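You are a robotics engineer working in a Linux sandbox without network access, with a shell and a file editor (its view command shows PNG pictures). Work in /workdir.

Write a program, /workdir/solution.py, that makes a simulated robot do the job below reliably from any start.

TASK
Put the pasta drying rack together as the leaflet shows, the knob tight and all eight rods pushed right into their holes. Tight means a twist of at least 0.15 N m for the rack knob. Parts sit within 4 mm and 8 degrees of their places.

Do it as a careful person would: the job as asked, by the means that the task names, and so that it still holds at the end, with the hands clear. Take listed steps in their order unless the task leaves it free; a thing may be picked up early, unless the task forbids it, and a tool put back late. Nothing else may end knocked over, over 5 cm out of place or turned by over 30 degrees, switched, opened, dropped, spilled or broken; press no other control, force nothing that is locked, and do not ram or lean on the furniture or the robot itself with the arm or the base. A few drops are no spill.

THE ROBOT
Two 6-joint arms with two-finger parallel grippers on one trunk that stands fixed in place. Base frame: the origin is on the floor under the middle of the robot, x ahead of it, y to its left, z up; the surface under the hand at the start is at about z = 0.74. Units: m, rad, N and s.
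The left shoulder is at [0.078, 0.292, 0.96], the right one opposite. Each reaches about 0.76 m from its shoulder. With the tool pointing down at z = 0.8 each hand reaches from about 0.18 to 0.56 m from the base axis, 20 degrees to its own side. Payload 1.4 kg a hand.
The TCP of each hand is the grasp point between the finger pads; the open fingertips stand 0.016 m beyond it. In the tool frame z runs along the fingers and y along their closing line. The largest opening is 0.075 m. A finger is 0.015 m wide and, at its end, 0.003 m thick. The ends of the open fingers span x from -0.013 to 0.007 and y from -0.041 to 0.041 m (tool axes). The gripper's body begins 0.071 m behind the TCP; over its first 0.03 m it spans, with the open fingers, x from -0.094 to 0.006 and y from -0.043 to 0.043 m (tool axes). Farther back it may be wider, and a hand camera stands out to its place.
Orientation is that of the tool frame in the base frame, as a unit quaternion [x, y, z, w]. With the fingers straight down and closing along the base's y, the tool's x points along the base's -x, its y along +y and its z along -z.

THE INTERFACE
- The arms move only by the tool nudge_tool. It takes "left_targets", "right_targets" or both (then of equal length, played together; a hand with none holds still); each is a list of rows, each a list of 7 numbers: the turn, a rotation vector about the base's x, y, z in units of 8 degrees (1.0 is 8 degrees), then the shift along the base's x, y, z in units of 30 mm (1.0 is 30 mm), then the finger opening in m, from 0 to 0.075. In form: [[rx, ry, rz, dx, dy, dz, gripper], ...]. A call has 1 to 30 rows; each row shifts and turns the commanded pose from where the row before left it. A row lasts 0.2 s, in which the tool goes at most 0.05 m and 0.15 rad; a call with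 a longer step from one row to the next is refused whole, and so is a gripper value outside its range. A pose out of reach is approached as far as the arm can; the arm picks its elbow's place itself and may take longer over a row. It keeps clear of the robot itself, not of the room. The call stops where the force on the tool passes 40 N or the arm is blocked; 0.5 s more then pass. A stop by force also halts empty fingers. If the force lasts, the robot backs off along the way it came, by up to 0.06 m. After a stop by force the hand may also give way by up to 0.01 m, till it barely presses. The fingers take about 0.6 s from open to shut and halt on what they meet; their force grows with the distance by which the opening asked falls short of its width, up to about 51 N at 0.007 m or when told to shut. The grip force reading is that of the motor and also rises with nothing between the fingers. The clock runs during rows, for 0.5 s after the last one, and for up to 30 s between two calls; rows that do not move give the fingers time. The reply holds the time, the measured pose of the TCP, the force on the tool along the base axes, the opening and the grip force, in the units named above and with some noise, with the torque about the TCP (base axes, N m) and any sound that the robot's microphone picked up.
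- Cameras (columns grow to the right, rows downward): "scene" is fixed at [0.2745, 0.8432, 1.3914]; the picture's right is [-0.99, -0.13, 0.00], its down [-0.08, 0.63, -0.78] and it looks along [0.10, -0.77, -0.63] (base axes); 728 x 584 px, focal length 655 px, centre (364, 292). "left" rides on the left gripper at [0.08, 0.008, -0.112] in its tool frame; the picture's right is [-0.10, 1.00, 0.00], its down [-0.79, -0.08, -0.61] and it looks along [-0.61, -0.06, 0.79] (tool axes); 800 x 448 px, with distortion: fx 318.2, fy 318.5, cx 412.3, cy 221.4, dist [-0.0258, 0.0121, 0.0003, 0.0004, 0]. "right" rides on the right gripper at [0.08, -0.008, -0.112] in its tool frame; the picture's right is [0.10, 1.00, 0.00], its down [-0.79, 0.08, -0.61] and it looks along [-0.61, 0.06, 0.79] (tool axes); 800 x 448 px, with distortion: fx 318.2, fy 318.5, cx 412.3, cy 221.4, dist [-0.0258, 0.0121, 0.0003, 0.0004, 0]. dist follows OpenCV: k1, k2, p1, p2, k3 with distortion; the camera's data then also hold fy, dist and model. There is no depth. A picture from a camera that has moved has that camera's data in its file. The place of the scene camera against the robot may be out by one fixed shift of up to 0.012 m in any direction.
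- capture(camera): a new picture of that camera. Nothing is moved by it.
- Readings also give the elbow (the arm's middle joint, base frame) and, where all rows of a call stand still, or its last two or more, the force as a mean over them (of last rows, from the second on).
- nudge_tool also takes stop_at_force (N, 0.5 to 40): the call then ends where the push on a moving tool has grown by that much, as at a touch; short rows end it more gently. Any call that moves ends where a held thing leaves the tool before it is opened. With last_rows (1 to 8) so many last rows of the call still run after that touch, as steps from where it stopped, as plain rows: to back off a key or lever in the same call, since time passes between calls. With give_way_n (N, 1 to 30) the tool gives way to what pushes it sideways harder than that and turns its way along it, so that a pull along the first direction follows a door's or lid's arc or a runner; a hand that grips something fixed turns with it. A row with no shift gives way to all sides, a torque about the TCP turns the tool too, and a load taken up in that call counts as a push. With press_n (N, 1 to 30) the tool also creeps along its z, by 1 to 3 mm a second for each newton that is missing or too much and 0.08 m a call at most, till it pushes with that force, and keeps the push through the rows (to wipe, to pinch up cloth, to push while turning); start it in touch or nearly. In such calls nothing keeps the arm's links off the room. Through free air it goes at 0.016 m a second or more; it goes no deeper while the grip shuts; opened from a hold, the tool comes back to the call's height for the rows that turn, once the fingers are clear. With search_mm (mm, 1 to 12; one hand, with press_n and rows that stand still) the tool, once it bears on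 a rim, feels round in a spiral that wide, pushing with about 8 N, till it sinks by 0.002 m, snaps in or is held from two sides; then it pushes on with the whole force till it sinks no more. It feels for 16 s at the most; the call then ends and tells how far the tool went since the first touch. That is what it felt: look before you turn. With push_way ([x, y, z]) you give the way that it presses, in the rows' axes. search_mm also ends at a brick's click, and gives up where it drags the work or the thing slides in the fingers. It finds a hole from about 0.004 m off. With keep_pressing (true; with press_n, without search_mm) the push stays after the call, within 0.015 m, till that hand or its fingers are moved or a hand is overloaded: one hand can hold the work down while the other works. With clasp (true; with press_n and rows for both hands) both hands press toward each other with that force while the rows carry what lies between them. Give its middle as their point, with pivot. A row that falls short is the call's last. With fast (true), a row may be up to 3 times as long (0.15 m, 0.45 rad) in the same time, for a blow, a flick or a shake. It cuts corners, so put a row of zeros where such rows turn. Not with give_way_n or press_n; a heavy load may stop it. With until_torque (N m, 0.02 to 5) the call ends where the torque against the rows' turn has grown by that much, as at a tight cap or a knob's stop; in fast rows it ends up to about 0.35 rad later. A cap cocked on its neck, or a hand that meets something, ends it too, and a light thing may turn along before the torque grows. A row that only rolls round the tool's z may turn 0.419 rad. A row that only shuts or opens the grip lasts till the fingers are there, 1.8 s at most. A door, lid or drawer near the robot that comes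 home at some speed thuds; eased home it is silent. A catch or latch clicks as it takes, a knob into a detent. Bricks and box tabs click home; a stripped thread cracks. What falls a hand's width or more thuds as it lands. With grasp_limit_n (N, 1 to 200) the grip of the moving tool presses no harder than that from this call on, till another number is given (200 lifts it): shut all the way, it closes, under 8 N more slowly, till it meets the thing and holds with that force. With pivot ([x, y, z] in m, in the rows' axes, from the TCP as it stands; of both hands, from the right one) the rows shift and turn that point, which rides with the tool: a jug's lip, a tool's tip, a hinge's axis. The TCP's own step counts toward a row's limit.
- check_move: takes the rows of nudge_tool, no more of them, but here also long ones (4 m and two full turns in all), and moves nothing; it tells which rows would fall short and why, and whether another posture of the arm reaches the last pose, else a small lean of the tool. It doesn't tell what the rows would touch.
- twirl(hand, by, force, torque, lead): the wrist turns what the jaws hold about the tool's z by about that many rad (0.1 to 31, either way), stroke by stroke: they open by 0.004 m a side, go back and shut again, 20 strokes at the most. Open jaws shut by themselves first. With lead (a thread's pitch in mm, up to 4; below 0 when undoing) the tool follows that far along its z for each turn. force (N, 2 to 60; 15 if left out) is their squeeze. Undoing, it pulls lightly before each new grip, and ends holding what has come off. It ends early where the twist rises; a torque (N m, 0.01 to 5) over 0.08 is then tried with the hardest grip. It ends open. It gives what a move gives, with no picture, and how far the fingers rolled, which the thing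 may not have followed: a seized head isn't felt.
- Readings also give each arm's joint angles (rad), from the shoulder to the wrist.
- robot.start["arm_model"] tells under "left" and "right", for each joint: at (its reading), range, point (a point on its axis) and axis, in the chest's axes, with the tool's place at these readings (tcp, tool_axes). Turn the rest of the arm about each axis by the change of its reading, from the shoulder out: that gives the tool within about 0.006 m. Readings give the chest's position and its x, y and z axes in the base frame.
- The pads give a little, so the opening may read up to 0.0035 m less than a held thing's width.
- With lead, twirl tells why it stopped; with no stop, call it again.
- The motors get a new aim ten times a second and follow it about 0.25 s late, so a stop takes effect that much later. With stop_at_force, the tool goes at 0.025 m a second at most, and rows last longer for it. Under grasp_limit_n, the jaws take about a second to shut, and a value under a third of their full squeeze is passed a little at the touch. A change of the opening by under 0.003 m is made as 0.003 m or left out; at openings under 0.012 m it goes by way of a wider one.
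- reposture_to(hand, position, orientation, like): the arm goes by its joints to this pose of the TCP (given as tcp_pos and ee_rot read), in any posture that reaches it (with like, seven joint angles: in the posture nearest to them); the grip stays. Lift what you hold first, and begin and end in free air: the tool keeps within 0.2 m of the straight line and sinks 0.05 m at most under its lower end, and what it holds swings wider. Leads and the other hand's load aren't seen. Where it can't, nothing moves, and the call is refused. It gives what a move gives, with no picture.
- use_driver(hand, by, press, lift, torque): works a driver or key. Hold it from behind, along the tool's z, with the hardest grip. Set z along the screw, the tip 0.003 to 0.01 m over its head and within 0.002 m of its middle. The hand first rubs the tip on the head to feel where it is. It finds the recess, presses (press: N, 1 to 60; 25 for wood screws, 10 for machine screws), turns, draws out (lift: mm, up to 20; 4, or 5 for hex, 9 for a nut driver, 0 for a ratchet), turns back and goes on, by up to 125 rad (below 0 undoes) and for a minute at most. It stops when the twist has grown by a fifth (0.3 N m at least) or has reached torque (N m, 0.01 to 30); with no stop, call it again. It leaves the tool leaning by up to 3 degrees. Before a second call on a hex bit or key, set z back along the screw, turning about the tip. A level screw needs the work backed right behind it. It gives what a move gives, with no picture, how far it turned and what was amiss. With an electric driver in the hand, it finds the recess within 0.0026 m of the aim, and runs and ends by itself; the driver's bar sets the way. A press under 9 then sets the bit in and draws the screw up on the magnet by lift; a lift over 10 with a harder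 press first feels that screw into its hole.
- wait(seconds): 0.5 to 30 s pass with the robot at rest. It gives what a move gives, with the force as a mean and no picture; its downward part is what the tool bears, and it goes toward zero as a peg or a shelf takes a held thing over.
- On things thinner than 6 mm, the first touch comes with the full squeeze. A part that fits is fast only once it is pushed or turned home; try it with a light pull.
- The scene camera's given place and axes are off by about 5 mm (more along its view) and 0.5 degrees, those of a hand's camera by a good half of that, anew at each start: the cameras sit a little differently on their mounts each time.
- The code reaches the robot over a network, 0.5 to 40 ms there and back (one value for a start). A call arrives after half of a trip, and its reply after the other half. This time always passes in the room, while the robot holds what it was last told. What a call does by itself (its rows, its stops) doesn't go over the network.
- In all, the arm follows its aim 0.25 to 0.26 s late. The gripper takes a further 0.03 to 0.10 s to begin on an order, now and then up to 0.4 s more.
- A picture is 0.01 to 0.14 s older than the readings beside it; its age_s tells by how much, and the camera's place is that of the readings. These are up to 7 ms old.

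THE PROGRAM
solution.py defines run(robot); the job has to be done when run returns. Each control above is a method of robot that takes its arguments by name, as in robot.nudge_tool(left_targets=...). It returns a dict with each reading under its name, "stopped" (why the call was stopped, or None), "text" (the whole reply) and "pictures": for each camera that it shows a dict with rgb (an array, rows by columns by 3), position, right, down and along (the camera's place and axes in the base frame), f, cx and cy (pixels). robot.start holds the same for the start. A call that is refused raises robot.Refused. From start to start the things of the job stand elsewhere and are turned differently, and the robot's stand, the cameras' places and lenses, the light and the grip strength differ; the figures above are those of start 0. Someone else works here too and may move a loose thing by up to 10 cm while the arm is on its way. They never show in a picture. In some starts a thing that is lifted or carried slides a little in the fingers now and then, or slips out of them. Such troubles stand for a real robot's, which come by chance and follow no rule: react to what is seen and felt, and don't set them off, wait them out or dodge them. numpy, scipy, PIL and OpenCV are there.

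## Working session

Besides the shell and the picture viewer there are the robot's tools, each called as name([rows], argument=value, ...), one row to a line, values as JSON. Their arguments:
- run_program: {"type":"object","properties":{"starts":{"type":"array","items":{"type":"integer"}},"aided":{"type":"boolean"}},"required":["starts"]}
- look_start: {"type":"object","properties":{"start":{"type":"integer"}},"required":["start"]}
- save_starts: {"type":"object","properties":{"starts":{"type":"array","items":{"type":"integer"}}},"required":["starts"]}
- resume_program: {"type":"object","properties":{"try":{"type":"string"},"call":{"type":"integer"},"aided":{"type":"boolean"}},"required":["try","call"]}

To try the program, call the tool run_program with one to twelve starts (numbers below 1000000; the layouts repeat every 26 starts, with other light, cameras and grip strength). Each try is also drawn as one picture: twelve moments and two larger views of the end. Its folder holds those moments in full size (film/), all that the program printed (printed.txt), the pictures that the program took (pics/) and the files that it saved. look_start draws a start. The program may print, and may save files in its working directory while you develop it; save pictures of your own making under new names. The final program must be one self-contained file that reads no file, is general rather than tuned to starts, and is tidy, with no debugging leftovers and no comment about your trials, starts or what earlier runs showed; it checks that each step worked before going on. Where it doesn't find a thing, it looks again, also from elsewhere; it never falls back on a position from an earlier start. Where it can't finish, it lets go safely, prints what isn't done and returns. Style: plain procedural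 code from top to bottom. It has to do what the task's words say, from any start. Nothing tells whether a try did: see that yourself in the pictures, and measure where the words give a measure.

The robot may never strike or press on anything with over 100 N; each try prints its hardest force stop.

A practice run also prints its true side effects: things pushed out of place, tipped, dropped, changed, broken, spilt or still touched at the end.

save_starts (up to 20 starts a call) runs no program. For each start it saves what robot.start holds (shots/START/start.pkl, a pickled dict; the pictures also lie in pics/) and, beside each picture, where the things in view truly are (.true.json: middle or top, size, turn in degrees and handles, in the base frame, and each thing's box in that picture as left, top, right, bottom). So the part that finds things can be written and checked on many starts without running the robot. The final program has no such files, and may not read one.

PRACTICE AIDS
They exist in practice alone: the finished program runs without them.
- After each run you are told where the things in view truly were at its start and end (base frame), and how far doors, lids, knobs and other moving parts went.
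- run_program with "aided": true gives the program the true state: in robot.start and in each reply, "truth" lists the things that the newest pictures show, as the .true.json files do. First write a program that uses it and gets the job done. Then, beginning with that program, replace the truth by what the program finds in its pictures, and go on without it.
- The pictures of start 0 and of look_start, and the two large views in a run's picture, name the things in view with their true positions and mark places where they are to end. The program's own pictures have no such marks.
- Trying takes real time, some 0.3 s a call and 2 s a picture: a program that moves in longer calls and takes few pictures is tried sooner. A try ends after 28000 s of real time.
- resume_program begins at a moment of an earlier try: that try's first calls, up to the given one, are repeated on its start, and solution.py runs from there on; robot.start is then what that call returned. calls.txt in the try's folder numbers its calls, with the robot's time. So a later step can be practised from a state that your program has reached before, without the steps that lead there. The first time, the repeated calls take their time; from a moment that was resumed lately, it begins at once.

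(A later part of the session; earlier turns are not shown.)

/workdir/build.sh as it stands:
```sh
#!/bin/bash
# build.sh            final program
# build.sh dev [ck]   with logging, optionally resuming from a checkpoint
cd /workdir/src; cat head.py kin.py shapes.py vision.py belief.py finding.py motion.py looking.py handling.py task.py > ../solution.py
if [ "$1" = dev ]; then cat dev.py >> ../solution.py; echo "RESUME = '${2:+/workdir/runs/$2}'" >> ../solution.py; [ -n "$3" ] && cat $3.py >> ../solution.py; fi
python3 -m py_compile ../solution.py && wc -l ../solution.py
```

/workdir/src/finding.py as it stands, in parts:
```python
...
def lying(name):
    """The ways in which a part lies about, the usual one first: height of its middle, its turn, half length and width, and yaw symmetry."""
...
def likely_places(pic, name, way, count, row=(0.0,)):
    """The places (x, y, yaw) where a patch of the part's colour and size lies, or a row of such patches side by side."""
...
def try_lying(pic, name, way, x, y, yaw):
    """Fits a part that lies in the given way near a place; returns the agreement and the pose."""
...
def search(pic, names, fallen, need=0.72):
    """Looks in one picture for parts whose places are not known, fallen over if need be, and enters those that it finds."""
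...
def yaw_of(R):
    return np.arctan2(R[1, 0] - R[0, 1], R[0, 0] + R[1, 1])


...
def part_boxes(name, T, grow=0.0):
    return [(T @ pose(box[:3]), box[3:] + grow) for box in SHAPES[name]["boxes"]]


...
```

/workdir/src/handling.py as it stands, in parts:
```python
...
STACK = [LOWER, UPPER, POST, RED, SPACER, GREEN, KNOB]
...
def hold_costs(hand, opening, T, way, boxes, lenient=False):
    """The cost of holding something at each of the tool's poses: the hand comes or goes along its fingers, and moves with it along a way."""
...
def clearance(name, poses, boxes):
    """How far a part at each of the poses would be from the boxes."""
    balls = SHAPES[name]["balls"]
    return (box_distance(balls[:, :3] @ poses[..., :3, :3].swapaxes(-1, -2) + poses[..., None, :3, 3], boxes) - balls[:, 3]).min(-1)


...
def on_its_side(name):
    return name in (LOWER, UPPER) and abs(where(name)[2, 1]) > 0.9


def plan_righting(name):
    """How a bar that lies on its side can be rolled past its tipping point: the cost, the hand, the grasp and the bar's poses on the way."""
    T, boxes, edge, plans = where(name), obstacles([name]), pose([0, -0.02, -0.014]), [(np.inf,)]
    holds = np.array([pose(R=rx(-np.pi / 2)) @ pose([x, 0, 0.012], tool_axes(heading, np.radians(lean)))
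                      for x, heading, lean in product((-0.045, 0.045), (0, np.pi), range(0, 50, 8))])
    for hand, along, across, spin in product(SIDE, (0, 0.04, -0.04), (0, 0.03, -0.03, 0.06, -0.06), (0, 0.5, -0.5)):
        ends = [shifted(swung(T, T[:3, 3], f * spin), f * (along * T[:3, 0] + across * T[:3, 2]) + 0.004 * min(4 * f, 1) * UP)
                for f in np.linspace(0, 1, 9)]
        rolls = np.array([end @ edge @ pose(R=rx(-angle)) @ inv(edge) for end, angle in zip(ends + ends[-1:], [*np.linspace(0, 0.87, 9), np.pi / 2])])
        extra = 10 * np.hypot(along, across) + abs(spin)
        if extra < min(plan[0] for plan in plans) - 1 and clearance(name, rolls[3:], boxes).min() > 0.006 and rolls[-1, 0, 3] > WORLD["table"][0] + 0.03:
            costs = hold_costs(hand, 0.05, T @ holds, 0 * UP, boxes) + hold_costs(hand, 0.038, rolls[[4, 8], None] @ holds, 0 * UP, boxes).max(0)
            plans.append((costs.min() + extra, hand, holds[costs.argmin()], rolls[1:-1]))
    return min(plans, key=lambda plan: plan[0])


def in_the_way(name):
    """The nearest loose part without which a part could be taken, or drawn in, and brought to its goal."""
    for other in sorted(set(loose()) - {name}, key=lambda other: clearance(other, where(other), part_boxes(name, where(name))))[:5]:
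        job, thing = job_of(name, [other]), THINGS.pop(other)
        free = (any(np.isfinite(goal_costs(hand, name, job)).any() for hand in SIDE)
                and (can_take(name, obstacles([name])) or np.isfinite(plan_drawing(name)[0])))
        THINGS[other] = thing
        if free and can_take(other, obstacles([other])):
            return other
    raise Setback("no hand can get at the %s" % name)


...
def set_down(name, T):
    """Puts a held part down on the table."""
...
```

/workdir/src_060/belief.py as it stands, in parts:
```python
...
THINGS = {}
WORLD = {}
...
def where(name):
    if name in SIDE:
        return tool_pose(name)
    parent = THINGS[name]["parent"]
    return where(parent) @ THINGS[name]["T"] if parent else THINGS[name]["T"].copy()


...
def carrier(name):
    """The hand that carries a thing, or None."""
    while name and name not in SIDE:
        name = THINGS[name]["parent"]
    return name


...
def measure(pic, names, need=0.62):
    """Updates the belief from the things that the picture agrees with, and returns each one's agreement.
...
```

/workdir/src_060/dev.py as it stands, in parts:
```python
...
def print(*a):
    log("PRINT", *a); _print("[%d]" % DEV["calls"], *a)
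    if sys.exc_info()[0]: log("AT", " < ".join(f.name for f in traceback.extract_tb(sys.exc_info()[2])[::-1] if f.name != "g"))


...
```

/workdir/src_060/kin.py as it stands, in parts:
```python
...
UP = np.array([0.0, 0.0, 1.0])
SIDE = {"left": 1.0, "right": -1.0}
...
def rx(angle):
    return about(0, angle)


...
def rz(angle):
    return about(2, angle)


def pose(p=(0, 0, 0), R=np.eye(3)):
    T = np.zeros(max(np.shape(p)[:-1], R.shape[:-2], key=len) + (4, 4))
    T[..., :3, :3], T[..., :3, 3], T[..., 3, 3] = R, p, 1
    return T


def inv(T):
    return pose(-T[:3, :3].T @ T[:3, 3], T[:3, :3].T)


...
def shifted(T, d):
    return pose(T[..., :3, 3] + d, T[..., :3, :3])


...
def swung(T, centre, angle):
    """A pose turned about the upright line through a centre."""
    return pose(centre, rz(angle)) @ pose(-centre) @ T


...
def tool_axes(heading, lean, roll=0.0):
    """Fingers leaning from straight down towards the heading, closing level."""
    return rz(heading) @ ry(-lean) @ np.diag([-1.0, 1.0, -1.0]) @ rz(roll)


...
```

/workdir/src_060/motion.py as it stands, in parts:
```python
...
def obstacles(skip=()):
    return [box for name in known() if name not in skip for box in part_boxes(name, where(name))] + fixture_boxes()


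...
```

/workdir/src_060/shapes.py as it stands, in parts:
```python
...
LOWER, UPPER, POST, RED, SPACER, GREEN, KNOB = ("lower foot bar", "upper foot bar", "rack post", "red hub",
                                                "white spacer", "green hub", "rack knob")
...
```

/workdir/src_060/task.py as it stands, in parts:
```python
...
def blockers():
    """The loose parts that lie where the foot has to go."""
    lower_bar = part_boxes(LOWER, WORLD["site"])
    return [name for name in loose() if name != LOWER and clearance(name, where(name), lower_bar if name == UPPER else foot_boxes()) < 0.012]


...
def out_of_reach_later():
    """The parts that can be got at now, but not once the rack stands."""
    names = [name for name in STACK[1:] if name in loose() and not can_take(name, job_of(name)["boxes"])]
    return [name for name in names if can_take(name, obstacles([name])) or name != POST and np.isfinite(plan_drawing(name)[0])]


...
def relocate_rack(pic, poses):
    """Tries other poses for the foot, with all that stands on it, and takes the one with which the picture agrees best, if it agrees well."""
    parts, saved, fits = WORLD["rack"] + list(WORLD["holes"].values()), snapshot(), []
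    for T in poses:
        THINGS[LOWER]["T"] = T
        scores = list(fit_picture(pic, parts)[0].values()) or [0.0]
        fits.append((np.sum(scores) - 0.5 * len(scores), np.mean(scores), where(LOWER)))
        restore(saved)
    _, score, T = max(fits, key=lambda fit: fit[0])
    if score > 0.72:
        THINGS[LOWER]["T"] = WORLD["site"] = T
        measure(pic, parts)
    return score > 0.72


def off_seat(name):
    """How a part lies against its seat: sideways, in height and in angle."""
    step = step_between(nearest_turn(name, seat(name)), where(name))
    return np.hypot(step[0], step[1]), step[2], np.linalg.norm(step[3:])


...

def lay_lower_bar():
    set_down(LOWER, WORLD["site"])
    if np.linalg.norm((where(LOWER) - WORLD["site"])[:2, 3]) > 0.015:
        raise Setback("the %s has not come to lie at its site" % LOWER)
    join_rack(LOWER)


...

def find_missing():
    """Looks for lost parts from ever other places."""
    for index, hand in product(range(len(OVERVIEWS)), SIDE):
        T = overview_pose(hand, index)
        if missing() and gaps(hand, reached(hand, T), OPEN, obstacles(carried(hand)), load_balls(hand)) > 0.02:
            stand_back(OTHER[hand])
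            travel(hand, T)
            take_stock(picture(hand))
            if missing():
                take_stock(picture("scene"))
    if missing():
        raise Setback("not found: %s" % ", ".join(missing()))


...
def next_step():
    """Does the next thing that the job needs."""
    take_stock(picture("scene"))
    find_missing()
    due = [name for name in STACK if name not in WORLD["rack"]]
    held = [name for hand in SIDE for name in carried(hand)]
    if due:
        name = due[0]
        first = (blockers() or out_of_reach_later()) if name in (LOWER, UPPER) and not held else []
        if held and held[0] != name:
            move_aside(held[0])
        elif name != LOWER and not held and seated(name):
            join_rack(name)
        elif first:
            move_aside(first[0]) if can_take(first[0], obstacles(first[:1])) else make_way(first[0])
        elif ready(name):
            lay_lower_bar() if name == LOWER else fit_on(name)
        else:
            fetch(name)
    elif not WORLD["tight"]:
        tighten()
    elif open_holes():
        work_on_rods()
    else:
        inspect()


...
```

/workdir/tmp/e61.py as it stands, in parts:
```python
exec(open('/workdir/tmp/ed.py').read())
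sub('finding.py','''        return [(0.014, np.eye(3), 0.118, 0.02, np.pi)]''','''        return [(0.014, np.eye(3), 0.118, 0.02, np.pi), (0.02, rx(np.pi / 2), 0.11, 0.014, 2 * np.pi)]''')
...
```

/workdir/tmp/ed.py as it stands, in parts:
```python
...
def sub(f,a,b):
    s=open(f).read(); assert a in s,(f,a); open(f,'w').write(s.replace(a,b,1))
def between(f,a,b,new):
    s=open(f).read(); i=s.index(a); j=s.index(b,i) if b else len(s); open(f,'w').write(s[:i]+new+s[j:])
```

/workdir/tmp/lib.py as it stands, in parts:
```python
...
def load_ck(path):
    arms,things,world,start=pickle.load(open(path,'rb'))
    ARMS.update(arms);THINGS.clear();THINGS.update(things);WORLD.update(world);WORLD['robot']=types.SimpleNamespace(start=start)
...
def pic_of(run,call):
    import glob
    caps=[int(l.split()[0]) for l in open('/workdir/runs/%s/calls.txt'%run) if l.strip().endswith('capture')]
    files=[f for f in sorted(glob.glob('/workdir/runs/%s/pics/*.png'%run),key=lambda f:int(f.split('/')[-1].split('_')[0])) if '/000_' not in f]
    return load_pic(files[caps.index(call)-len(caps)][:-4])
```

```bash
cd /workdir; sed -i 's/return name in (LOWER, UPPER) and abs(where(name)\[2, 1\]) > 0.9/return name in (LOWER, UPPER) and where(name)[2, 1] > 0.9/' src/handling.py
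cat > tmp/t61.py <<'EOF'
exec(open('/workdir/tmp/lib.py').read())
import glob,os
R='060_start328'
calls=sorted(int(os.path.basename(f).split('_')[0]) for f in glob.glob(f'/workdir/runs/{R}/ck/*_m.pkl'))
for c in [c for c in calls if 70<=c<=125]:
    load_ck(f'/workdir/runs/{R}/ck/{c:03d}_m.pkl' if os.path.exists(f'/workdir/runs/{R}/ck/{c:03d}_m.pkl') else f'/workdir/runs/{R}/ck/{c}_m.pkl')
    if UPPER in THINGS: print(c,'known',carrier(UPPER)); continue
    try: pic=pic_of(R,c)
    except ValueError: continue
    out=[]
    for k,way in enumerate(lying(UPPER)):
        for x,y,yaw in likely_places(pic,UPPER,way,4):
            for extra in np.arange(0,way[4]-0.5,np.pi):
                s,T=try_lying(pic,UPPER,way,x,y,yaw+extra)
                if s>0.4: out.append((round(s,2),k,T[:2,3].round(3).tolist(),int(np.degrees(np.arctan2(T[1,0],T[0,0])))))
    print(c,pic['camera'],sorted(out,reverse=True)[:4])
search(pic,[UPPER],True)
print(where(UPPER)); t=time.time(); p=plan_righting(UPPER); print(time.time()-t,p[:3]); print(p[3][-1] if len(p)>1 else None); print(where(LOWER))
EOF
OMP_NUM_THREADS=1 python3 tmp/t61.py; tail -1 runs/060_start328/truth.jsonl | cut -c1-600
```

```text
71 left [(0.43, 1, [0.387, 0.118], 178)]
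72 right []
73 scene [(0.95, 1, [0.355, 0.118], 178), (0.57, 1, [0.356, 0.118], -1), (0.52, 0, [0.355, 0.112], -1)]
75 left [(0.94, 1, [0.355, 0.118], 178), (0.47, 1, [0.353, 0.118], -1), (0.42, 1, [0.475, 0.1], 164)]
76 scene [(0.95, 1, [0.355, 0.118], 178), (0.58, 1, [0.356, 0.118], -1), (0.51, 0, [0.355, 0.112], -1)]
79 right [(0.92, 1, [0.356, 0.119], 178), (0.69, 0, [0.357, 0.124], -1)]
80 scene []
83 left [(0.95, 1, [0.354, 0.117], 178), (0.44, 1, [0.354, 0.117], -1)]
84 scene [(0.95, 1, [0.355, 0.118], 178), (0.6, 1, [0.356, 0.118], -1), (0.53, 0, [0.355, 0.112], -1)]
87 right []
88 scene []
91 left []
92 scene [(0.96, 1, [0.355, 0.118], 178), (0.56, 1, [0.355, 0.118], -1), (0.47, 0, [0.354, 0.107], -3)]
95 right []
96 scene []
99 left []
100 scene [(0.95, 1, [0.355, 0.119], 178), (0.58, 1, [0.355, 0.118], -1), (0.52, 0, [0.355, 0.112], -1)]
103 right [(0.47, 0, [0.366, 0.124], -1)]
104 scene []
107 left [(0.96, 1, [0.355, 0.118], 178), (0.45, 1, [0.355, 0.118], -1)]
108 scene [(0.95, 1, [0.355, 0.119], 178), (0.57, 1, [0.356, 0.118], -1), (0.5, 0, [0.355, 0.112], -1)]
111 right []
112 scene []
115 left [(0.95, 1, [0.355, 0.118], 178), (0.95, 1, [0.354, 0.118], 178), (0.49, 1, [0.355, 0.118], -1), (0.49, 1, [0.355, 0.118], -1)]
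116 scene []
119 right []
120 scene []
121 left []
122 right []
123 scene []
[225, [{"name": "lower foot bar", "centre": [0.415, 0.005, 0.754], "size": [0.24, 0.04, 0.028], "yaw": -135.0, "tilt": 0, "foot_top_z": [0.74, 0.768]}, {"name": "upper foot bar", "centre": [0.36, 0.122, 0.76], "size": [0.24, 0.04, 0.028], "yaw": -1.0, "tilt": 90, "foot_top_z": [0.74, 0.78]}, {"name": "rack post", "centre": [0.412, 0.236, 0.753], "size": [0.026, 0.026, 0.27], "yaw": -85.0, "tilt": 90, "foot_top_z": [0.74, 0.766]}, {"name": "red hub", "centre": [0.36, -0.18, 0.752], "size": [0.059, 0.059, 0.024], "yaw": 100.0, "tilt": 0, "foot_top_z": [0.74, 0.764]}, {"name": "white spacer", "ceTraceback (most recent call last):
  File "/workdir/tmp/t61.py", line 18, in <module>
    print(where(UPPER)); t=time.time(); p=plan_righting(UPPER); print(time.time()-t,p[:3]); print(p[3][-1] if len(p)>1 else None); print(where(LOWER))
          ~~~~~^^^^^^^
  File "belief", line 122, in where
KeyError: 'upper foot bar'
```

```bash
cd /workdir; cat > tmp/t61.py <<'EOF'
exec(open('/workdir/tmp/lib.py').read())
R='060_start328'
load_ck(f'/workdir/runs/{R}/ck/073_m.pkl'); pic=pic_of(R,73)
search(pic,[UPPER],True)
print(where(UPPER)); t=time.time(); p=plan_righting(UPPER); print(time.time()-t,p[:3]); print(p[3][-1] if len(p)>1 else None); print(where(LOWER))
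T0=where(UPPER)
# feasibility over random places
rng=np.random.default_rng(0); ok=0;n=0
for i in range(400):
    T=pose([rng.uniform(.3,.56),rng.uniform(-.25,.25),.76],rz(rng.uniform(0,6.28))@rx(np.pi/2))
    if clearance(UPPER,T,obstacles([UPPER]))<0.003: continue
    THINGS[UPPER]['T']=T; t=time.time(); p=plan_righting(UPPER); n+=1; ok+=np.isfinite(p[0]); print(T[:2,3],int(np.degrees(yaw_of(T[:3,:3]@rx(-np.pi/2)))),round(p[0],2),p[1:2],round(time.time()-t,1))
    if n>14: break
print(ok,n)
EOF
OMP_NUM_THREADS=1 python3 tmp/t61.py
```

```text
[[-1.    -0.     0.021  0.355]
 [ 0.021 -0.     1.     0.118]
 [ 0.     1.     0.     0.76 ]
 [ 0.     0.     0.     1.   ]]
0.13396477699279785 (np.float64(1.6936908825489254), 'right', array([[ 0.669, -0.   , -0.743, -0.045],
       [-0.743, -0.   , -0.669,  0.012],
       [ 0.   ,  1.   , -0.   ,  0.   ],
       [ 0.   ,  0.   ,  0.   ,  1.   ]]))
[[-0.888  0.352 -0.297  0.365]
 [-0.461 -0.678  0.572  0.1  ]
 [ 0.     0.645  0.764  0.768]
 [ 0.     0.     0.     1.   ]]
[[ 0.711 -0.704 -0.001  0.409]
 [ 0.704  0.711  0.001  0.   ]
 [-0.    -0.001  1.     0.754]
 [ 0.     0.     0.     1.   ]]
[0.304 0.157] -31 1.52 ('left',) 0.1
[0.458 0.115] -164 1.65 ('right',) 0.1
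[0.543 0.158] 0 1.24 ('left',) 0.1
[0.332 0.085] -127 1.34 ('right',) 0.2
[0.555 0.093] -125 inf () 0.2
[ 0.479 -0.056] 48 1.35 ('right',) 0.1
[ 0.547 -0.02 ] -87 inf () 0.1
[ 0.542 -0.193] -97 inf () 0.1
[0.311 0.116] -138 1.06 ('right',) 0.2
[0.307 0.11 ] 5 1.12 ('left',) 0.0
[ 0.446 -0.121] 86 2.33 ('right',) 0.1
[ 0.549 -0.065] -161 1.47 ('right',) 0.1
[ 0.47  -0.113] -107 inf () 0.1
[0.554 0.045] 115 1.62 ('left',) 0.1
[0.349 0.086] 70 1.45 ('left',) 0.1
11 15
```

```bash
cd /workdir; cat > tmp/e62.py <<'EOF'
exec(open('/workdir/tmp/ed.py').read())
between('handling.py','def plan_righting(name):','def in_the_way(name):','''def plan_righting(name):
    """How a bar that lies on its side can be rolled past its tipping point: the cost, the hand, the grasp and the bar's poses on the way."""
    T, boxes, edge, plans = where(name), obstacles([name]), pose([0, -0.02, -0.014]), [(np.inf,)]
    holds = np.array([pose(R=rx(-np.pi / 2)) @ pose([x, 0, 0.012], tool_axes(heading, np.radians(lean)))
                      for x, heading, lean in product((-0.045, 0.045), (0, np.pi), range(0, 50, 8))])
    for spin, along, across in product((0, 0.5, -0.5, 1, -1), (0, 0.04, -0.04), (0, 0.03, -0.03, 0.06, -0.06)):
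        shift, extra = T[:3, :3] @ [along, 0, across], abs(spin) + 10 * np.hypot(along, across)
        places = [shifted(swung(T, T[:3, 3], f * spin), f * shift + 0.004 * min(4 * f, 1) * UP) for f in [*np.linspace(0, 1, 9), 1]]
        rolls = np.array(places) @ edge @ pose(R=rx(-np.append(np.linspace(0, 0.87, 9), np.pi / 2))) @ inv(edge)
        room = clearance(name, rolls, boxes)
        if room.min() > min(room[0] - 0.001, 0.008) and room[-1] > 0.008 and rolls[-1, 0, 3] > WORLD["table"][0] + 0.03:
            for hand in SIDE if extra + 1 < min(plan[0] for plan in plans) else ():
                costs = hold_costs(hand, 0.05, T @ holds, 0 * UP, boxes) + hold_costs(hand, 0.038, rolls[2::2, None] @ holds, 0 * UP, boxes).max(0)
                plans.append((costs.min() + extra, hand, holds[costs.argmin()], rolls[1:-1]))
    return min(plans, key=lambda plan: plan[0])


''')
sub('task.py','''        THINGS[LOWER]["T"] = WORLD["site"] = T
        measure(pic, parts)
''','''        THINGS[LOWER]["T"] = T
        measure(pic, parts)
        if UPPER in WORLD["rack"]:
            WORLD["site"] = T
''')
sub('task.py','''def lay_lower_bar():
    set_down(LOWER, WORLD["site"])
    if np.linalg.norm((where(LOWER) - WORLD["site"])[:2, 3]) > 0.015:
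''','''def off_site():
    return np.linalg.norm((where(LOWER) - WORLD["site"])[:2, 3])


def lay_lower_bar():
    set_down(LOWER, WORLD["site"])
    if off_site() > 0.015:
''')
sub('task.py','''    find_missing()
    due = [name for name in STACK if name not in WORLD["rack"]]
''','''    find_missing()
    if WORLD["rack"] == [LOWER] and (off_site() > 0.02 or off_seat(LOWER)[2] > 0.35):
        WORLD["rack"] = []
    due = [name for name in STACK if name not in WORLD["rack"]]
''')
sub('task.py','''        first = (blockers() or out_of_reach_later()) if name in (LOWER, UPPER) and not held else []
''','''        first = [] if held else blockers() * (name in (LOWER, UPPER)) or out_of_reach_later()
''')
EOF
python3 tmp/e62.py; OMP_NUM_THREADS=1 python3 tmp/t61.py; grep -n "def rx" -A6 src/kin.py;  sed -n 189,200p src/belief.py; grep -n '"site"' src/*.py | cut -c1-170
```

```text
[[-1.    -0.     0.021  0.355]
 [ 0.021 -0.     1.     0.118]
 [ 0.     1.     0.     0.76 ]
 [ 0.     0.     0.     1.   ]]
0.1605691909790039 (np.float64(1.6936908825489254), 'right', array([[ 0.669, -0.   , -0.743, -0.045],
       [-0.743, -0.   , -0.669,  0.012],
       [ 0.   ,  1.   , -0.   ,  0.   ],
       [ 0.   ,  0.   ,  0.   ,  1.   ]]))
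[[-0.888  0.352 -0.297  0.365]
 [-0.461 -0.678  0.572  0.1  ]
 [ 0.     0.645  0.764  0.768]
 [ 0.     0.     0.     1.   ]]
[[ 0.711 -0.704 -0.001  0.409]
 [ 0.704  0.711  0.001  0.   ]
 [-0.    -0.001  1.     0.754]
 [ 0.     0.     0.     1.   ]]
[0.304 0.157] -31 1.52 ('left',) 0.1
[0.458 0.115] -164 1.65 ('right',) 0.1
[0.543 0.158] 0 1.24 ('left',) 0.1
[0.332 0.085] -127 1.34 ('right',) 0.1
[0.555 0.093] -125 inf () 0.2
[ 0.479 -0.056] 48 1.35 ('right',) 0.1
[ 0.547 -0.02 ] -87 inf () 0.1
[ 0.542 -0.193] -97 2.91 ('right',) 0.1
[0.311 0.116] -138 1.06 ('right',) 0.1
[0.307 0.11 ] 5 1.12 ('left',) 0.1
[ 0.446 -0.121] 86 2.33 ('right',) 0.1
[ 0.549 -0.065] -161 1.47 ('right',) 0.0
[ 0.47  -0.113] -107 inf () 0.0
[0.554 0.045] 115 1.94 ('left',) 0.1
[0.349 0.086] 70 1.45 ('left',) 0.1
12 15
36:def rx(angle):
37-    return about(0, angle)
38-
39-
40-def ry(angle):
41-    return about(1, angle)
42-
def forget(name):
    """A part is no longer where it was, and neither is anything that sat on it."""
    for child in [child for child in known() if THINGS[child]["parent"] == name]:
        forget(child)
    del THINGS[name]
    WORLD["rack"] = [part for part in WORLD["rack"] if part != name]
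    WORLD["holes"] = {hole: rod for hole, rod in WORLD["holes"].items() if rod != name}
    WORLD["home"] = WORLD["home"] & set(WORLD["holes"])
    WORLD["tight"] = WORLD["tight"] and name != KNOB


def snapshot():
src/dev.py:124:logged("choose_site", lambda r: show(WORLD["site"]) + str(WORLD["table"]) + "".join("\n    %s trim %s off %s" % (h, 1e3 * ARMS[h]["errors"][TRIM], 1e3 * AR
src/handling.py:118:        return WORLD["site"]
src/handling.py:196:    return [box for k in range(count) for box in part_boxes(LOWER, WORLD["site"] @ pose(R=rz(k * np.pi / count)))]
src/motion.py:27:    WORLD.update({"robot": robot, "P": np.zeros((SIZE, SIZE)), "table tint": {}, "rests": [], "leaflet": None, "table": (0, -1, 1), "site": None,
src/task.py:13:    lower_bar = part_boxes(LOWER, WORLD["site"])
src/task.py:21:        WORLD["site"] = pose([x, y, TABLE + 0.014], rz(yaw))
src/task.py:22:        room = min(box_distance(WORLD["site"][:3, 3], fixture_boxes(), 0.2) - 0.02, x - WORLD["table"][0] + 0.005) - FOOT_RADIUS
src/task.py:23:        cost = ((x - 0.41) / 0.05) ** 2 + (y / 0.045) ** 2 + 250 * max(-room, 0) + np.linalg.norm(lower_bar - WORLD["site"][:3, 3])
src/task.py:24:        options.append((cost + 0.7 * len(blockers()), WORLD["site"]))
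src/task.py:25:    WORLD["site"] = min(options, key=lambda option: option[0])[1]
src/task.py:54:            WORLD["site"] = T
src/task.py:79:    return np.linalg.norm((where(LOWER) - WORLD["site"])[:2, 3])
src/task.py:83:    set_down(LOWER, WORLD["site"])
src/task.py:702:            if WORLD["site"] is None:
```

```bash
cd /workdir; cat > tmp/e63.py <<'EOF'
exec(open('/workdir/tmp/ed.py').read())
sub('task.py','''    if WORLD["rack"] == [LOWER] and (off_site() > 0.02 or off_seat(LOWER)[2] > 0.35):
        WORLD["rack"] = []
''','''    if WORLD["rack"] == [LOWER] and off_site(0.02) and clearance(UPPER, where(UPPER), part_boxes(LOWER, where(LOWER))) > 0:
        WORLD["rack"] = []
''')
sub('task.py','''def off_site():
    return np.linalg.norm((where(LOWER) - WORLD["site"])[:2, 3])
''','''def off_site(limit):
    aside, _, angle = off_seat(LOWER)
    return aside > limit or angle > 20 * limit
''')
sub('task.py','    if off_site() > 0.015:','    if off_site(0.015):')
sub('task.py','''        first = [] if held else blockers() * (name in (LOWER, UPPER)) or out_of_reach_later()
''','''        first = [] if held else (blockers() if name in (LOWER, UPPER) else []) or out_of_reach_later()
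''')
EOF
python3 tmp/e63.py
for d in runs/0[3-6]*_start*; do f=$d/printed.txt; [ -f $f ] || continue; s=$(grep -c "slipped out" $f); r=$(grep -c "rod.* has slipped" $f); nd=$(grep -E "Not done|ABORT" $f $d/log.txt 2>/dev/null| head -1); ok=$(grep -c "rack is together" $f); if [ $ok = 0 ]; then echo "$(basename $d) slips=$s rods=$r :: $(grep Setback $f | tail -1 | cut -c1-90)"; fi; done; ls -d runs/0[3-6]*_start* | wc -l; cat runs/0[3-6]*_start*/printed.txt | grep Setback | sed 's/rod [0-9]/rod/' | sort | uniq -c | sort -rn | head -40
```

```text
030_start0 slips=0 rods=0 :: 
031_start0 slips=0 rods=0 :: 
032_start0 slips=0 rods=0 :: <run_path>.Setback: a pose lies out of the left arm's reach
033_start0 slips=0 rods=0 :: <run_path>.Setback: a pose lies out of the left arm's reach
034_start15 slips=0 rods=0 :: 
034_start7 slips=0 rods=0 :: 
035_start0 slips=0 rods=0 :: [338] Setback: the rack post is not where it was
035_start1 slips=0 rods=0 :: [300] Setback: the rack post is not where it was
035_start2 slips=0 rods=0 :: [350] Setback: the rack post is not where it was
035_start3 slips=0 rods=0 :: [316] Setback: the rack post is not where it was
036_start3 slips=0 rods=0 :: 
037_start3 slips=0 rods=0 :: 
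038_start3 slips=0 rods=0 :: 
039_start0 slips=0 rods=0 :: [426] Setback: the rack knob is not where it was
040_start0 slips=0 rods=0 :: [687] Setback: a move was stopped: an arm fell short
041_start0 slips=0 rods=0 :: [555] Setback: a rod is not in its hole
042_start3 slips=0 rods=0 :: [527] Setback: a rod is not in its hole
043_start3 slips=0 rods=0 :: <run_path>.Setback: a move was stopped: an arm fell short
044_start13 slips=0 rods=0 :: 
044_start15 slips=0 rods=0 :: 
044_start19 slips=0 rods=0 :: [52] Setback: a move was stopped: stopped in row 4 (right hand): the held thing left the t
044_start20 slips=0 rods=0 :: 
044_start31 slips=0 rods=0 :: 
044_start33 slips=0 rods=0 :: 
044_start39 slips=0 rods=0 :: 
044_start45 slips=0 rods=0 :: [14] Setback: the white spacer is not where it was
044_start46 slips=0 rods=0 :: 
044_start47 slips=0 rods=0 :: 
044_start7 slips=0 rods=0 :: 
044_start9 slips=0 rods=0 :: 
045_start19 slips=0 rods=0 :: [251] Setback: there is no place to put the white spacer down
045_start39 slips=0 rods=0 :: [521] Setback: the rack post does not go on
045_start4 slips=0 rods=0 :: [505] Setback: the rack post does not go on
045_start5 slips=0 rods=0 :: [517] Setback: the rack post does not go on
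045_start6 slips=0 rods=0 :: [433] Setback: the rack post does not go on
045_start9 slips=0 rods=0 :: [434] Setback: the rack post does not go on
046_start10 slips=0 rods=0 :: 
046_start11 slips=0 rods=0 :: 
046_start12 slips=0 rods=0 :: 
046_start14 slips=0 rods=0 :: 
046_start16 slips=0 rods=0 :: 
046_start17 slips=0 rods=0 :: [38] Setback: a move was stopped: stopped in row 4 (right hand): the held thing left the t
046_start18 slips=0 rods=0 :: 
046_start39 slips=0 rods=0 :: 
046_start4 slips=0 rods=0 :: [77] Setback: a move was stopped: stopped in row 4 (left hand): the held thing left the to
046_start5 slips=0 rods=0 :: 
046_start6 slips=0 rods=0 :: 
046_start9 slips=0 rods=0 :: 
047_start26 slips=0 rods=0 :: [851] Setback: not found: drying rod 1
047_start28 slips=0 rods=0 :: [375] Setback: the rack knob is not where it was
047_start50 slips=0 rods=0 :: [470] Setback: the rack is not where it was
047_start59 slips=0 rods=0 :: [1043] Setback: no rod is left for the left hand
048_start28 slips=0 rods=0 :: [555] Setback: no hand can get at the drying rod 5
052_start225 slips=0 rods=0 :: Setback: not found: drying rod 5, drying rod 6, drying rod 7, drying rod 8
053_start225 slips=0 rods=0 :: 
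054_start225 slips=0 rods=0 :: 
058_start283 slips=0 rods=0 :: [745] Setback: not found: drying rod 3
058_start284 slips=0 rods=0 :: [245] Setback: the rack post is not where it was
059_start294 slips=0 rods=0 :: [421] Setback: not found: white spacer
059_start304 slips=0 rods=0 :: [317] Setback: the rack post is not where it was
060_start328 slips=0 rods=0 :: [222] Setback: not found: upper foot bar
060_start329 slips=0 rods=0 :: [220] Setback: no hand can get at the green hub
166
     30 Setback: not found: drying rod, drying rod 6, drying rod 7, drying rod 8
      6 Setback: the upper foot bar is not where it was
      2 [433] Setback: the rack post does not go on
      2 [38] Setback: a move was stopped: stopped in row 4 (right hand): the held thing left the tool; the commanded pose is now the measured one
      2 [375] Setback: the rack knob is not where it was
      2 [370] Setback: the rack post does not go on
      2 [31] Setback: the lower foot bar is not where it was
      2 [298] Setback: the rack post is not where it was
      2 [264] Setback: the rack post is not where it was
      2 [234] Setback: the rack post does not go on
      2 [18] Setback: a move was stopped: stopped in row 4 (right hand): the held thing left the tool; the commanded pose is now the measured one
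      2 Setback: the rack has not turned as it should
      2 <run_path>.Setback: a pose lies out of the left arm's reach
      2     raise Setback("a pose lies out of the %s arm's reach" % hand)
      1 [96] Setback: a move was stopped: stopped in row 4 (left hand): the held thing left the tool; the commanded pose is now the measured one
      1 [851] Setback: not found: drying rod
      1 [808] Setback: not found: drying rod
      1 [802] Setback: the rack is not where it was
      1 [77] Setback: a move was stopped: stopped in row 4 (left hand): the held thing left the tool; the commanded pose is now the measured one
      1 [771] Setback: a rod does not go into the red hub
      1 [765] Setback: not found: drying rod
      1 [745] Setback: not found: drying rod
      1 [72] Setback: the rack post is not where it was
      1 [722] Setback: not found: drying rod
      1 [70] Setback: the lower foot bar has slipped out of the fingers
      1 [70] Setback: a move was stopped: stopped in row 6 (left hand): the held thing left the tool; the commanded pose is now the measured one
      1 [69] Setback: the upper foot bar is not where it was
      1 [69] Setback: the rack post is not where it was
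      1 [694] Setback: not found: drying rod
      1 [687] Setback: a move was stopped: an arm fell short
      1 [685] Setback: the rack knob does not come tight
      1 [67] Setback: the rack post is not where it was
      1 [679] Setback: a rod is not in its hole
      1 [671] Setback: the rack is not where it was
      1 [66] Setback: a move was stopped: stopped in row 4 (right hand): the held thing left the tool; the commanded pose is now the measured one
      1 [643] Setback: not found: drying rod
      1 [642] Setback: a rod is not in its hole
      1 [63] Setback: the white spacer is not where it was
      1 [623] Setback: a rod does not go into the red hub
      1 [61] Setback: the rack post is not where it was
```

```bash
cd /workdir; for d in runs/0{47,49,50,51,52,55,56,57,58,59,60}_start*; do f=$d/printed.txt; [ -f $f ] || continue; n=$(grep -c Setback $f); [ $n -gt 0 ] && echo "$(basename $d): $(grep Setback $f | sed 's/.*Setback: //; s/a move was stopped: stopped in row [0-9]* //; s/; the commanded.*//' | uniq | head -7 | cut -c1-60 | tr '\n' '|')"; done; ls -d runs/0{47,49,50,51,52,55,56,57,58,59,60}_start* 2>/dev/null | wc -l
```

```text
047_start26: the rack knob is not where it was|a rod is not in its hole|not found: drying rod 1|
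047_start27: the lower foot bar is not where it was|
047_start28: the rack post is not where it was|the rack knob is not where it was|
047_start35: (right hand): the held thing left the tool|the lower foot bar has slipped out of the fingers|the drying rod 4 is not where it was|
047_start48: the green hub is not where it was|
047_start49: the rack knob is not where it was|
047_start50: the rack knob is not where it was|the rack is not where it was|
047_start51: the rack post is not where it was|the rack knob is not where it was|the rack is not where it was|
047_start59: a rod does not go into the red hub|the rack is not where it was|a rod does not go into the red hub|the rack is not where it was|no rod is left for the left hand|
049_start120: the rack post is not where it was|
049_start121: the drying rod 2 is not where it was|
049_start122: (right hand): the held thing left the tool|
049_start124: the rack knob is not where it was|
049_start131: (left hand): the held thing left the tool|
049_start133: the red hub is not where it was|
049_start135: (right hand): the held thing left the tool|
049_start139: (left hand): the held thing left the tool|a rod is not in its hole|
051_start208: the rack has not turned as it should|
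051_start213: (right hand): the held thing left the tool|
051_start217: the upper foot bar is not where it was|
051_start218: (left hand): the held thing left the tool|the rack post does not sit in its place|
051_start219: the upper foot bar is not where it was|
052_start220: the red hub is not where it was|
052_start224: the upper foot bar is not where it was|
052_start225: not found: drying rod 5, drying rod 6, drying rod 7, drying |
052_start227: the lower foot bar is not where it was|
052_start230: the drying rod 6 is not where it was|
056_start231: the upper foot bar is not where it was|
056_start235: the rack post is not where it was|
056_start236: the upper foot bar is not where it was|
056_start239: the rack knob is not where it was|
056_start241: the upper foot bar is not where it was|
056_start242: the green hub is not where it was|
056_start251: the rack has not turned as it should|
058_start269: the drying rod 6 is not where it was|
058_start270: the lower foot bar is not where it was|
058_start275: (right hand): the held thing left the tool|
058_start283: the upper foot bar is not where it was|a rod is not in its hole|not found: drying rod 3|
058_start284: the white spacer is not where it was|the rack post is not where it was|
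059_start287: (right hand): the held thing left the tool|the rack post is not where it was|the hub shows where a rod's tip should be|
059_start294: the white spacer is not where it was|not found: white spacer|
059_start296: the lower foot bar is not where it was|
059_start297: the upper foot bar is not where it was|
059_start304: the rack post is not where it was|
060_start294: the upper foot bar is not where it was|
060_start316: the drying rod 3 is not where it was|
060_start325: (left hand): the held thing left the tool|the rack has not turned as it should|
060_start326: the lower foot bar is not where it was|
060_start328: (left hand): the held thing left the tool|not found: upper foot bar|
060_start329: (right hand): the held thing left the tool|no hand can get at the green hub|
98
```

```bash
cd /workdir; ./build.sh; (OMP_NUM_THREADS=1 timeout 400 python3 tmp/dry.py 1 0 2 4 6 8 10 12 14 16 18 20 22 24 > tmp/dryA.txt 2>&1 &  OMP_NUM_THREADS=1 timeout 400 python3 tmp/dry.py 1 1 3 5 7 9 11 13 15 17 19 21 23 25 > tmp/dryB.txt 2>&1; wait); cut -c1-220 tmp/dryA.txt tmp/dryB.txt | head -60
```

```text
2884 ../solution.py
0 1 site [ 0.4  -0.01] 16s sim608 calls320 pics150 LOl0.2 > UPr0.1 POl2.8 REl0.9 SPr0.2 GRl0.7 KNr0.3 T turn45 r1l0.2 r5r0.2 = turn90 r2l0.2 r6r0.2 = turn45 r3l0.3 r7r0.3 = turn90 r4l0.4 r8r0.4 = n0.8 n0.1 n0.1 n0.2 n0.3
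2 1 site [ 0.41 -0.  ] 14s sim630 calls333 pics155 LOr0.2 > UPr0.1 POl0.5 > POl0.5 REr0.2 SPr0.2 GRr0.5 KNr0.2 T turn45 r1l0.2 r5r0.2 = turn90 r2l0.2 r6r0.2 = turn45 r3l0.3 r7r0.2 = turn90 r4l0.3 r8r0.3 = n0.0 n0.0 n0.8 
4 1 site [ 0.43 -0.  ] 16s sim638 calls333 pics155 UPr0.1 > LOr0.3 > UPr0.3 POl1.7 REr0.3 SPr1.0 GRr2.7 KNr0.1 T turn45 r1l0.4 r5r0.2 = turn90 r2l0.4 r6r0.2 = turn45 r3l0.7 r7r0.3 = turn90 r4l1.0 r8r0.3 = n0.1 n0.1 n0.0 
6 1 site [ 0.41 -0.  ] 15s sim631 calls335 pics155 UPr0.1 > LOl0.6 > UPr0.3 POl1.5 REr1.2 SPl0.3 GRl1.7 KNr0.1 T turn45 r1l0.4 r5r0.2 = turn90 r2l0.6 r6r0.2 = turn45 r3l1.0 r7r0.3 = turn90 r4l1.5 r8r0.3 = n0.1 n0.1 n0.0 
8 1 site [ 0.41 -0.  ] 14s sim646 calls347 pics164 UPl0.4 > SPr0.2 > LOr0.8 > UPl0.3 POl1.5 > POl0.5 REr0.9 SPr0.7 GRr1.3 KNr0.4 T turn45 r1l0.6 r5r0.3 = turn90 r2l0.6 r6r0.3 = turn45 r3l1.1 r7r0.5 = turn90 r4l1.4 r8r0.5
10 1 site [ 0.42 -0.  ] 14s sim634 calls339 pics160 UPl0.2 > LOl0.5 > UPl0.2 POl0.7 > POl0.6 REl1.4 SPl0.2 GRr1.7 KNr0.4 T turn45 r1l0.2 r5r0.2 = turn90 r2l0.2 r6r0.2 = turn45 r3l0.4 r7r0.4 = turn90 r4l0.7 r8r0.5 = n0.9 
12 1 site [0.43 0.01] 16s sim625 calls339 pics160 LOr0.2 > UPr0.9 > UPr0.8 POl0.5 REl1.5 > REl0.2 SPl0.1 GRr0.7 KNr0.2 T turn45 r2l0.2 r6r0.2 = turn90 r1l0.2 r5r0.2 = turn45 r3l0.3 r7r0.4 = turn90 r4l0.3 r8r0.4 = n0.9 n0
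14 1 site [ 0.43 -0.  ] 14s sim624 calls330 pics155 REr0.1 > LOr0.2 > UPl0.1 POl0.3 REr0.1 SPr1.4 GRl0.3 KNr0.2 T turn45 r2l0.2 r5r0.2 = turn90 r1l0.2 r6r0.2 = turn45 r3l0.3 r7r0.3 = turn90 r4l0.4 r8r0.3 = n0.9 n0.1 n0.9
16 1 site [ 0.38 -0.02] 14s sim604 calls318 pics150 LOl0.9 > UPl0.3 POl0.4 REr1.0 SPr0.1 GRr0.4 KNr0.1 T turn45 r1l0.2 r5r0.2 = turn90 r2l0.2 r6r0.2 = turn45 r3l0.2 r7r0.2 = turn90 r4l0.3 r8r0.3 = n0.5 n0.1 n0.8 n0.2 n0.
18 1 site [ 0.41 -0.  ] 14s sim626 calls340 pics160 UPr0.1 > LOr0.1 > UPl0.1 POl0.4 > POl0.2 REr0.9 SPl0.4 GRr0.3 KNr0.2 T turn45 r3l0.2 r5r0.2 = turn90 r2l0.2 r6r0.2 = turn45 r4l0.3 r7r0.3 = turn90 r1l0.4 r8r0.3 = n0.0 
20 1 site [ 0.41 -0.  ] 12s sim629 calls339 pics160 UPl0.1 > LOl7.2 > LOl1.2 > UPl0.1 POl2.0 REl0.2 SPl0.2 GRr1.8 KNr4.9 T turn45 r1l0.2 r5r0.5 = turn90 r2l0.2 r6r0.6 = turn45 r3l0.3 r7r0.9 = turn90 r4l0.3 r8r1.2 = n0.8 
22 1 site [ 0.41 -0.  ] 14s sim616 calls330 pics155 POl0.4 > LOl0.2 > UPr0.1 POl0.5 REr0.1 SPr0.2 GRr0.4 KNr0.1 T turn45 r1l0.2 r5r0.2 = turn90 r2l0.2 r6r0.2 = turn45 r3l0.3 r7r0.2 = turn90 r4l0.3 r8r0.2 = n0.8 n0.0 n0.0
24 1 site [ 0.43 -0.  ] 16s sim669 calls351 pics165 UPl0.2 > SPl0.4 > LOr0.3 > UPl0.2 POl0.9 > POl0.2 REr0.9 SPl0.3 GRr0.9 KNr0.2 T turn45 r1l0.2 r5r0.2 = turn90 r2l0.3 r6r0.2 = turn45 r3l0.4 r7r0.3 = turn90 r4l0.9 r8r0.
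1 1 site [ 0.41 -0.  ] 17s sim637 calls335 pics155 UPl0.1 > LOr0.2 > UPl0.1 POl0.3 REl0.2 SPr2.4 GRr0.3 KNr0.2 T turn45 r1l0.2 r7r0.2 = turn90 r2l0.2 r6r0.2 = turn45 r3l0.2 r5r0.3 = turn90 r4l0.2 r8r0.3 = n0.0 n0.1 n0.8 
3 1 site [ 0.41 -0.  ] 17s sim636 calls341 pics160 UPr0.1 > LOl0.3 > UPr0.3 POl1.2 > POl0.4 REr0.2 SPr1.2 GRr0.8 KNr0.2 T turn45 r1l0.2 r5r0.2 = turn90 r2l0.3 r6r0.3 = turn45 r3l0.4 r7r0.4 = turn90 r4l0.5 r8r0.7 = n1.0 n
5 1 site [ 0.41 -0.  ] 15s sim654 calls343 pics160 UPr0.1 > LOr0.2 > UPr0.2 POl0.6 > POl0.6 REl0.2 SPr0.2 GRr2.8 KNr0.1 T turn45 r1l0.2 r5r0.2 = turn90 r2l0.2 r6r0.2 = turn45 r3l0.4 r7r0.3 = turn90 r4l0.7 r8r0.3 = n0.8 n
7 1 site [ 0.41 -0.  ] 15s sim625 calls327 pics153 DRAW(GR,r,hook,lean54,tilt38,100) LOl0.6 > UPl0.1 POl0.4 REr0.3 SPr1.0 GRr2.0 KNr0.3 T turn45 r1l0.2 r5r0.3 = turn90 r2l0.2 r6r0.3 = turn45 r3l0.4 r7r0.5 = turn90 r4l0.4
9 1 site [ 0.42 -0.02] 15s sim655 calls346 pics163 UPr0.6 > DRAW(SP,r,pinch13,lean55,tilt0,100) LOr0.2 > UPr0.4 POl0.5 > POl0.2 REr0.4 SPl1.3 GRr0.4 KNr0.3 T turn45 r1l0.2 r5r0.3 = turn90 r2l0.2 r6r0.3 = turn45 r3l0.4 r7
11 1 site [ 0.41 -0.  ] 14s sim651 calls341 pics160 UPl0.3 > POr3.6 > LOr0.2 > UPl0.2 POr0.9 REr1.1 SPr0.3 GRl0.3 KNr0.4 T turn45 r1l0.2 r5r0.3 = turn90 r2l0.2 r6r0.4 = turn45 r3l0.6 r7r0.6 = turn90 r4l1.9 r8r0.9 = n0.0 
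13 1 site [ 0.48 -0.  ] 15s sim653 calls352 pics163 UPl0.2 > DRAW(SP,l,hook,lean54,tilt38,100) LOr0.9 > UPl0.1 POl1.2 > POl0.5 REr0.2 SPl0.4 GRr0.9 KNl2.9 T turn45 r1l0.3 r5r0.3 = turn90 r2l0.4 r6r0.3 = turn45 r3l0.6 r7r
15 1 site [ 0.42 -0.  ] 17s sim666 calls368 pics171 UPl0.2 > GRr0.3 > DRAW(SP,l,pinch6,lean52,tilt0,40) DRAW(LO,l,hook,lean46,tilt0,40) LOl2.5 > UPl0.1 POl1.2 > POl0.3 REr0.4 SPl1.7 GRr0.4 KNr3.5 T turn45 r1l0.4 r5r0.2 =
17 1 site [ 0.41 -0.03] 15s sim630 calls334 pics155 GRr0.4 > LOr0.1 > UPl0.2 POl1.7 REr0.7 SPr0.2 GRr0.4 KNr0.1 T turn45 r1l0.3 r5r0.2 = turn90 r2l0.3 r6r0.2 = turn45 r3l0.4 r7r0.3 = turn90 r4l0.7 r8r0.3 = n0.1 n0.1 n0.0
19 1 site [ 0.41 -0.  ] 14s sim666 calls347 pics161 DRAW(SP,r,hole,lean58,tilt52,100) DRAW(GR,r,hook,lean50,tilt36,100) LOr0.3 > UPr0.3 POl1.5 > POl0.2 REr0.3 SPr0.3 GRr0.4 KNr0.2 T turn45 r1l0.2 r5r0.2 = turn90 r2l0.2 r
21 1 site [ 0.41 -0.  ] 11s sim611 calls331 pics155 UPl0.2 > LOr1.1 > UPl0.2 POl1.0 REr0.3 SPl0.3 GRr2.7 KNr0.2 T turn45 r1l0.2 r5r0.2 = turn90 r2l0.3 r6r0.2 = turn45 r3l0.6 r7r0.3 = turn90 r4l0.9 r8r0.4 = n0.0 n0.0 n0.8
23 1 site [ 0.44 -0.01] 13s sim610 calls330 pics155 LOr0.2 > UPl0.1 POl0.6 > POl0.5 REr0.2 SPr1.4 GRr0.5 KNr0.2 T turn45 r4l0.2 r5r0.2 = turn90 r3l0.3 r6r0.2 = turn45 r2l0.4 r7r0.4 = turn90 r1l0.4 r8r0.4 = n0.1 n0.1 n1.3
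25 1 site [ 0.4  -0.02] 17s sim645 calls333 pics155 REl0.3 > LOl0.3 > UPl0.1 POl0.6 REl1.2 SPr0.2 GRl0.3 KNr0.2 T turn45 r1l0.2 r5r0.2 = turn90 r2l0.2 r6r0.2 = turn45 r3l0.3 r7r0.2 = turn90 r4l0.3 r8r0.3 = n0.0 n0.0 n0.8
```

```bash
cd /workdir; ./build.sh dev; rm -rf src_061; cp -r src src_061
```

```text
3081 ../solution.py
```

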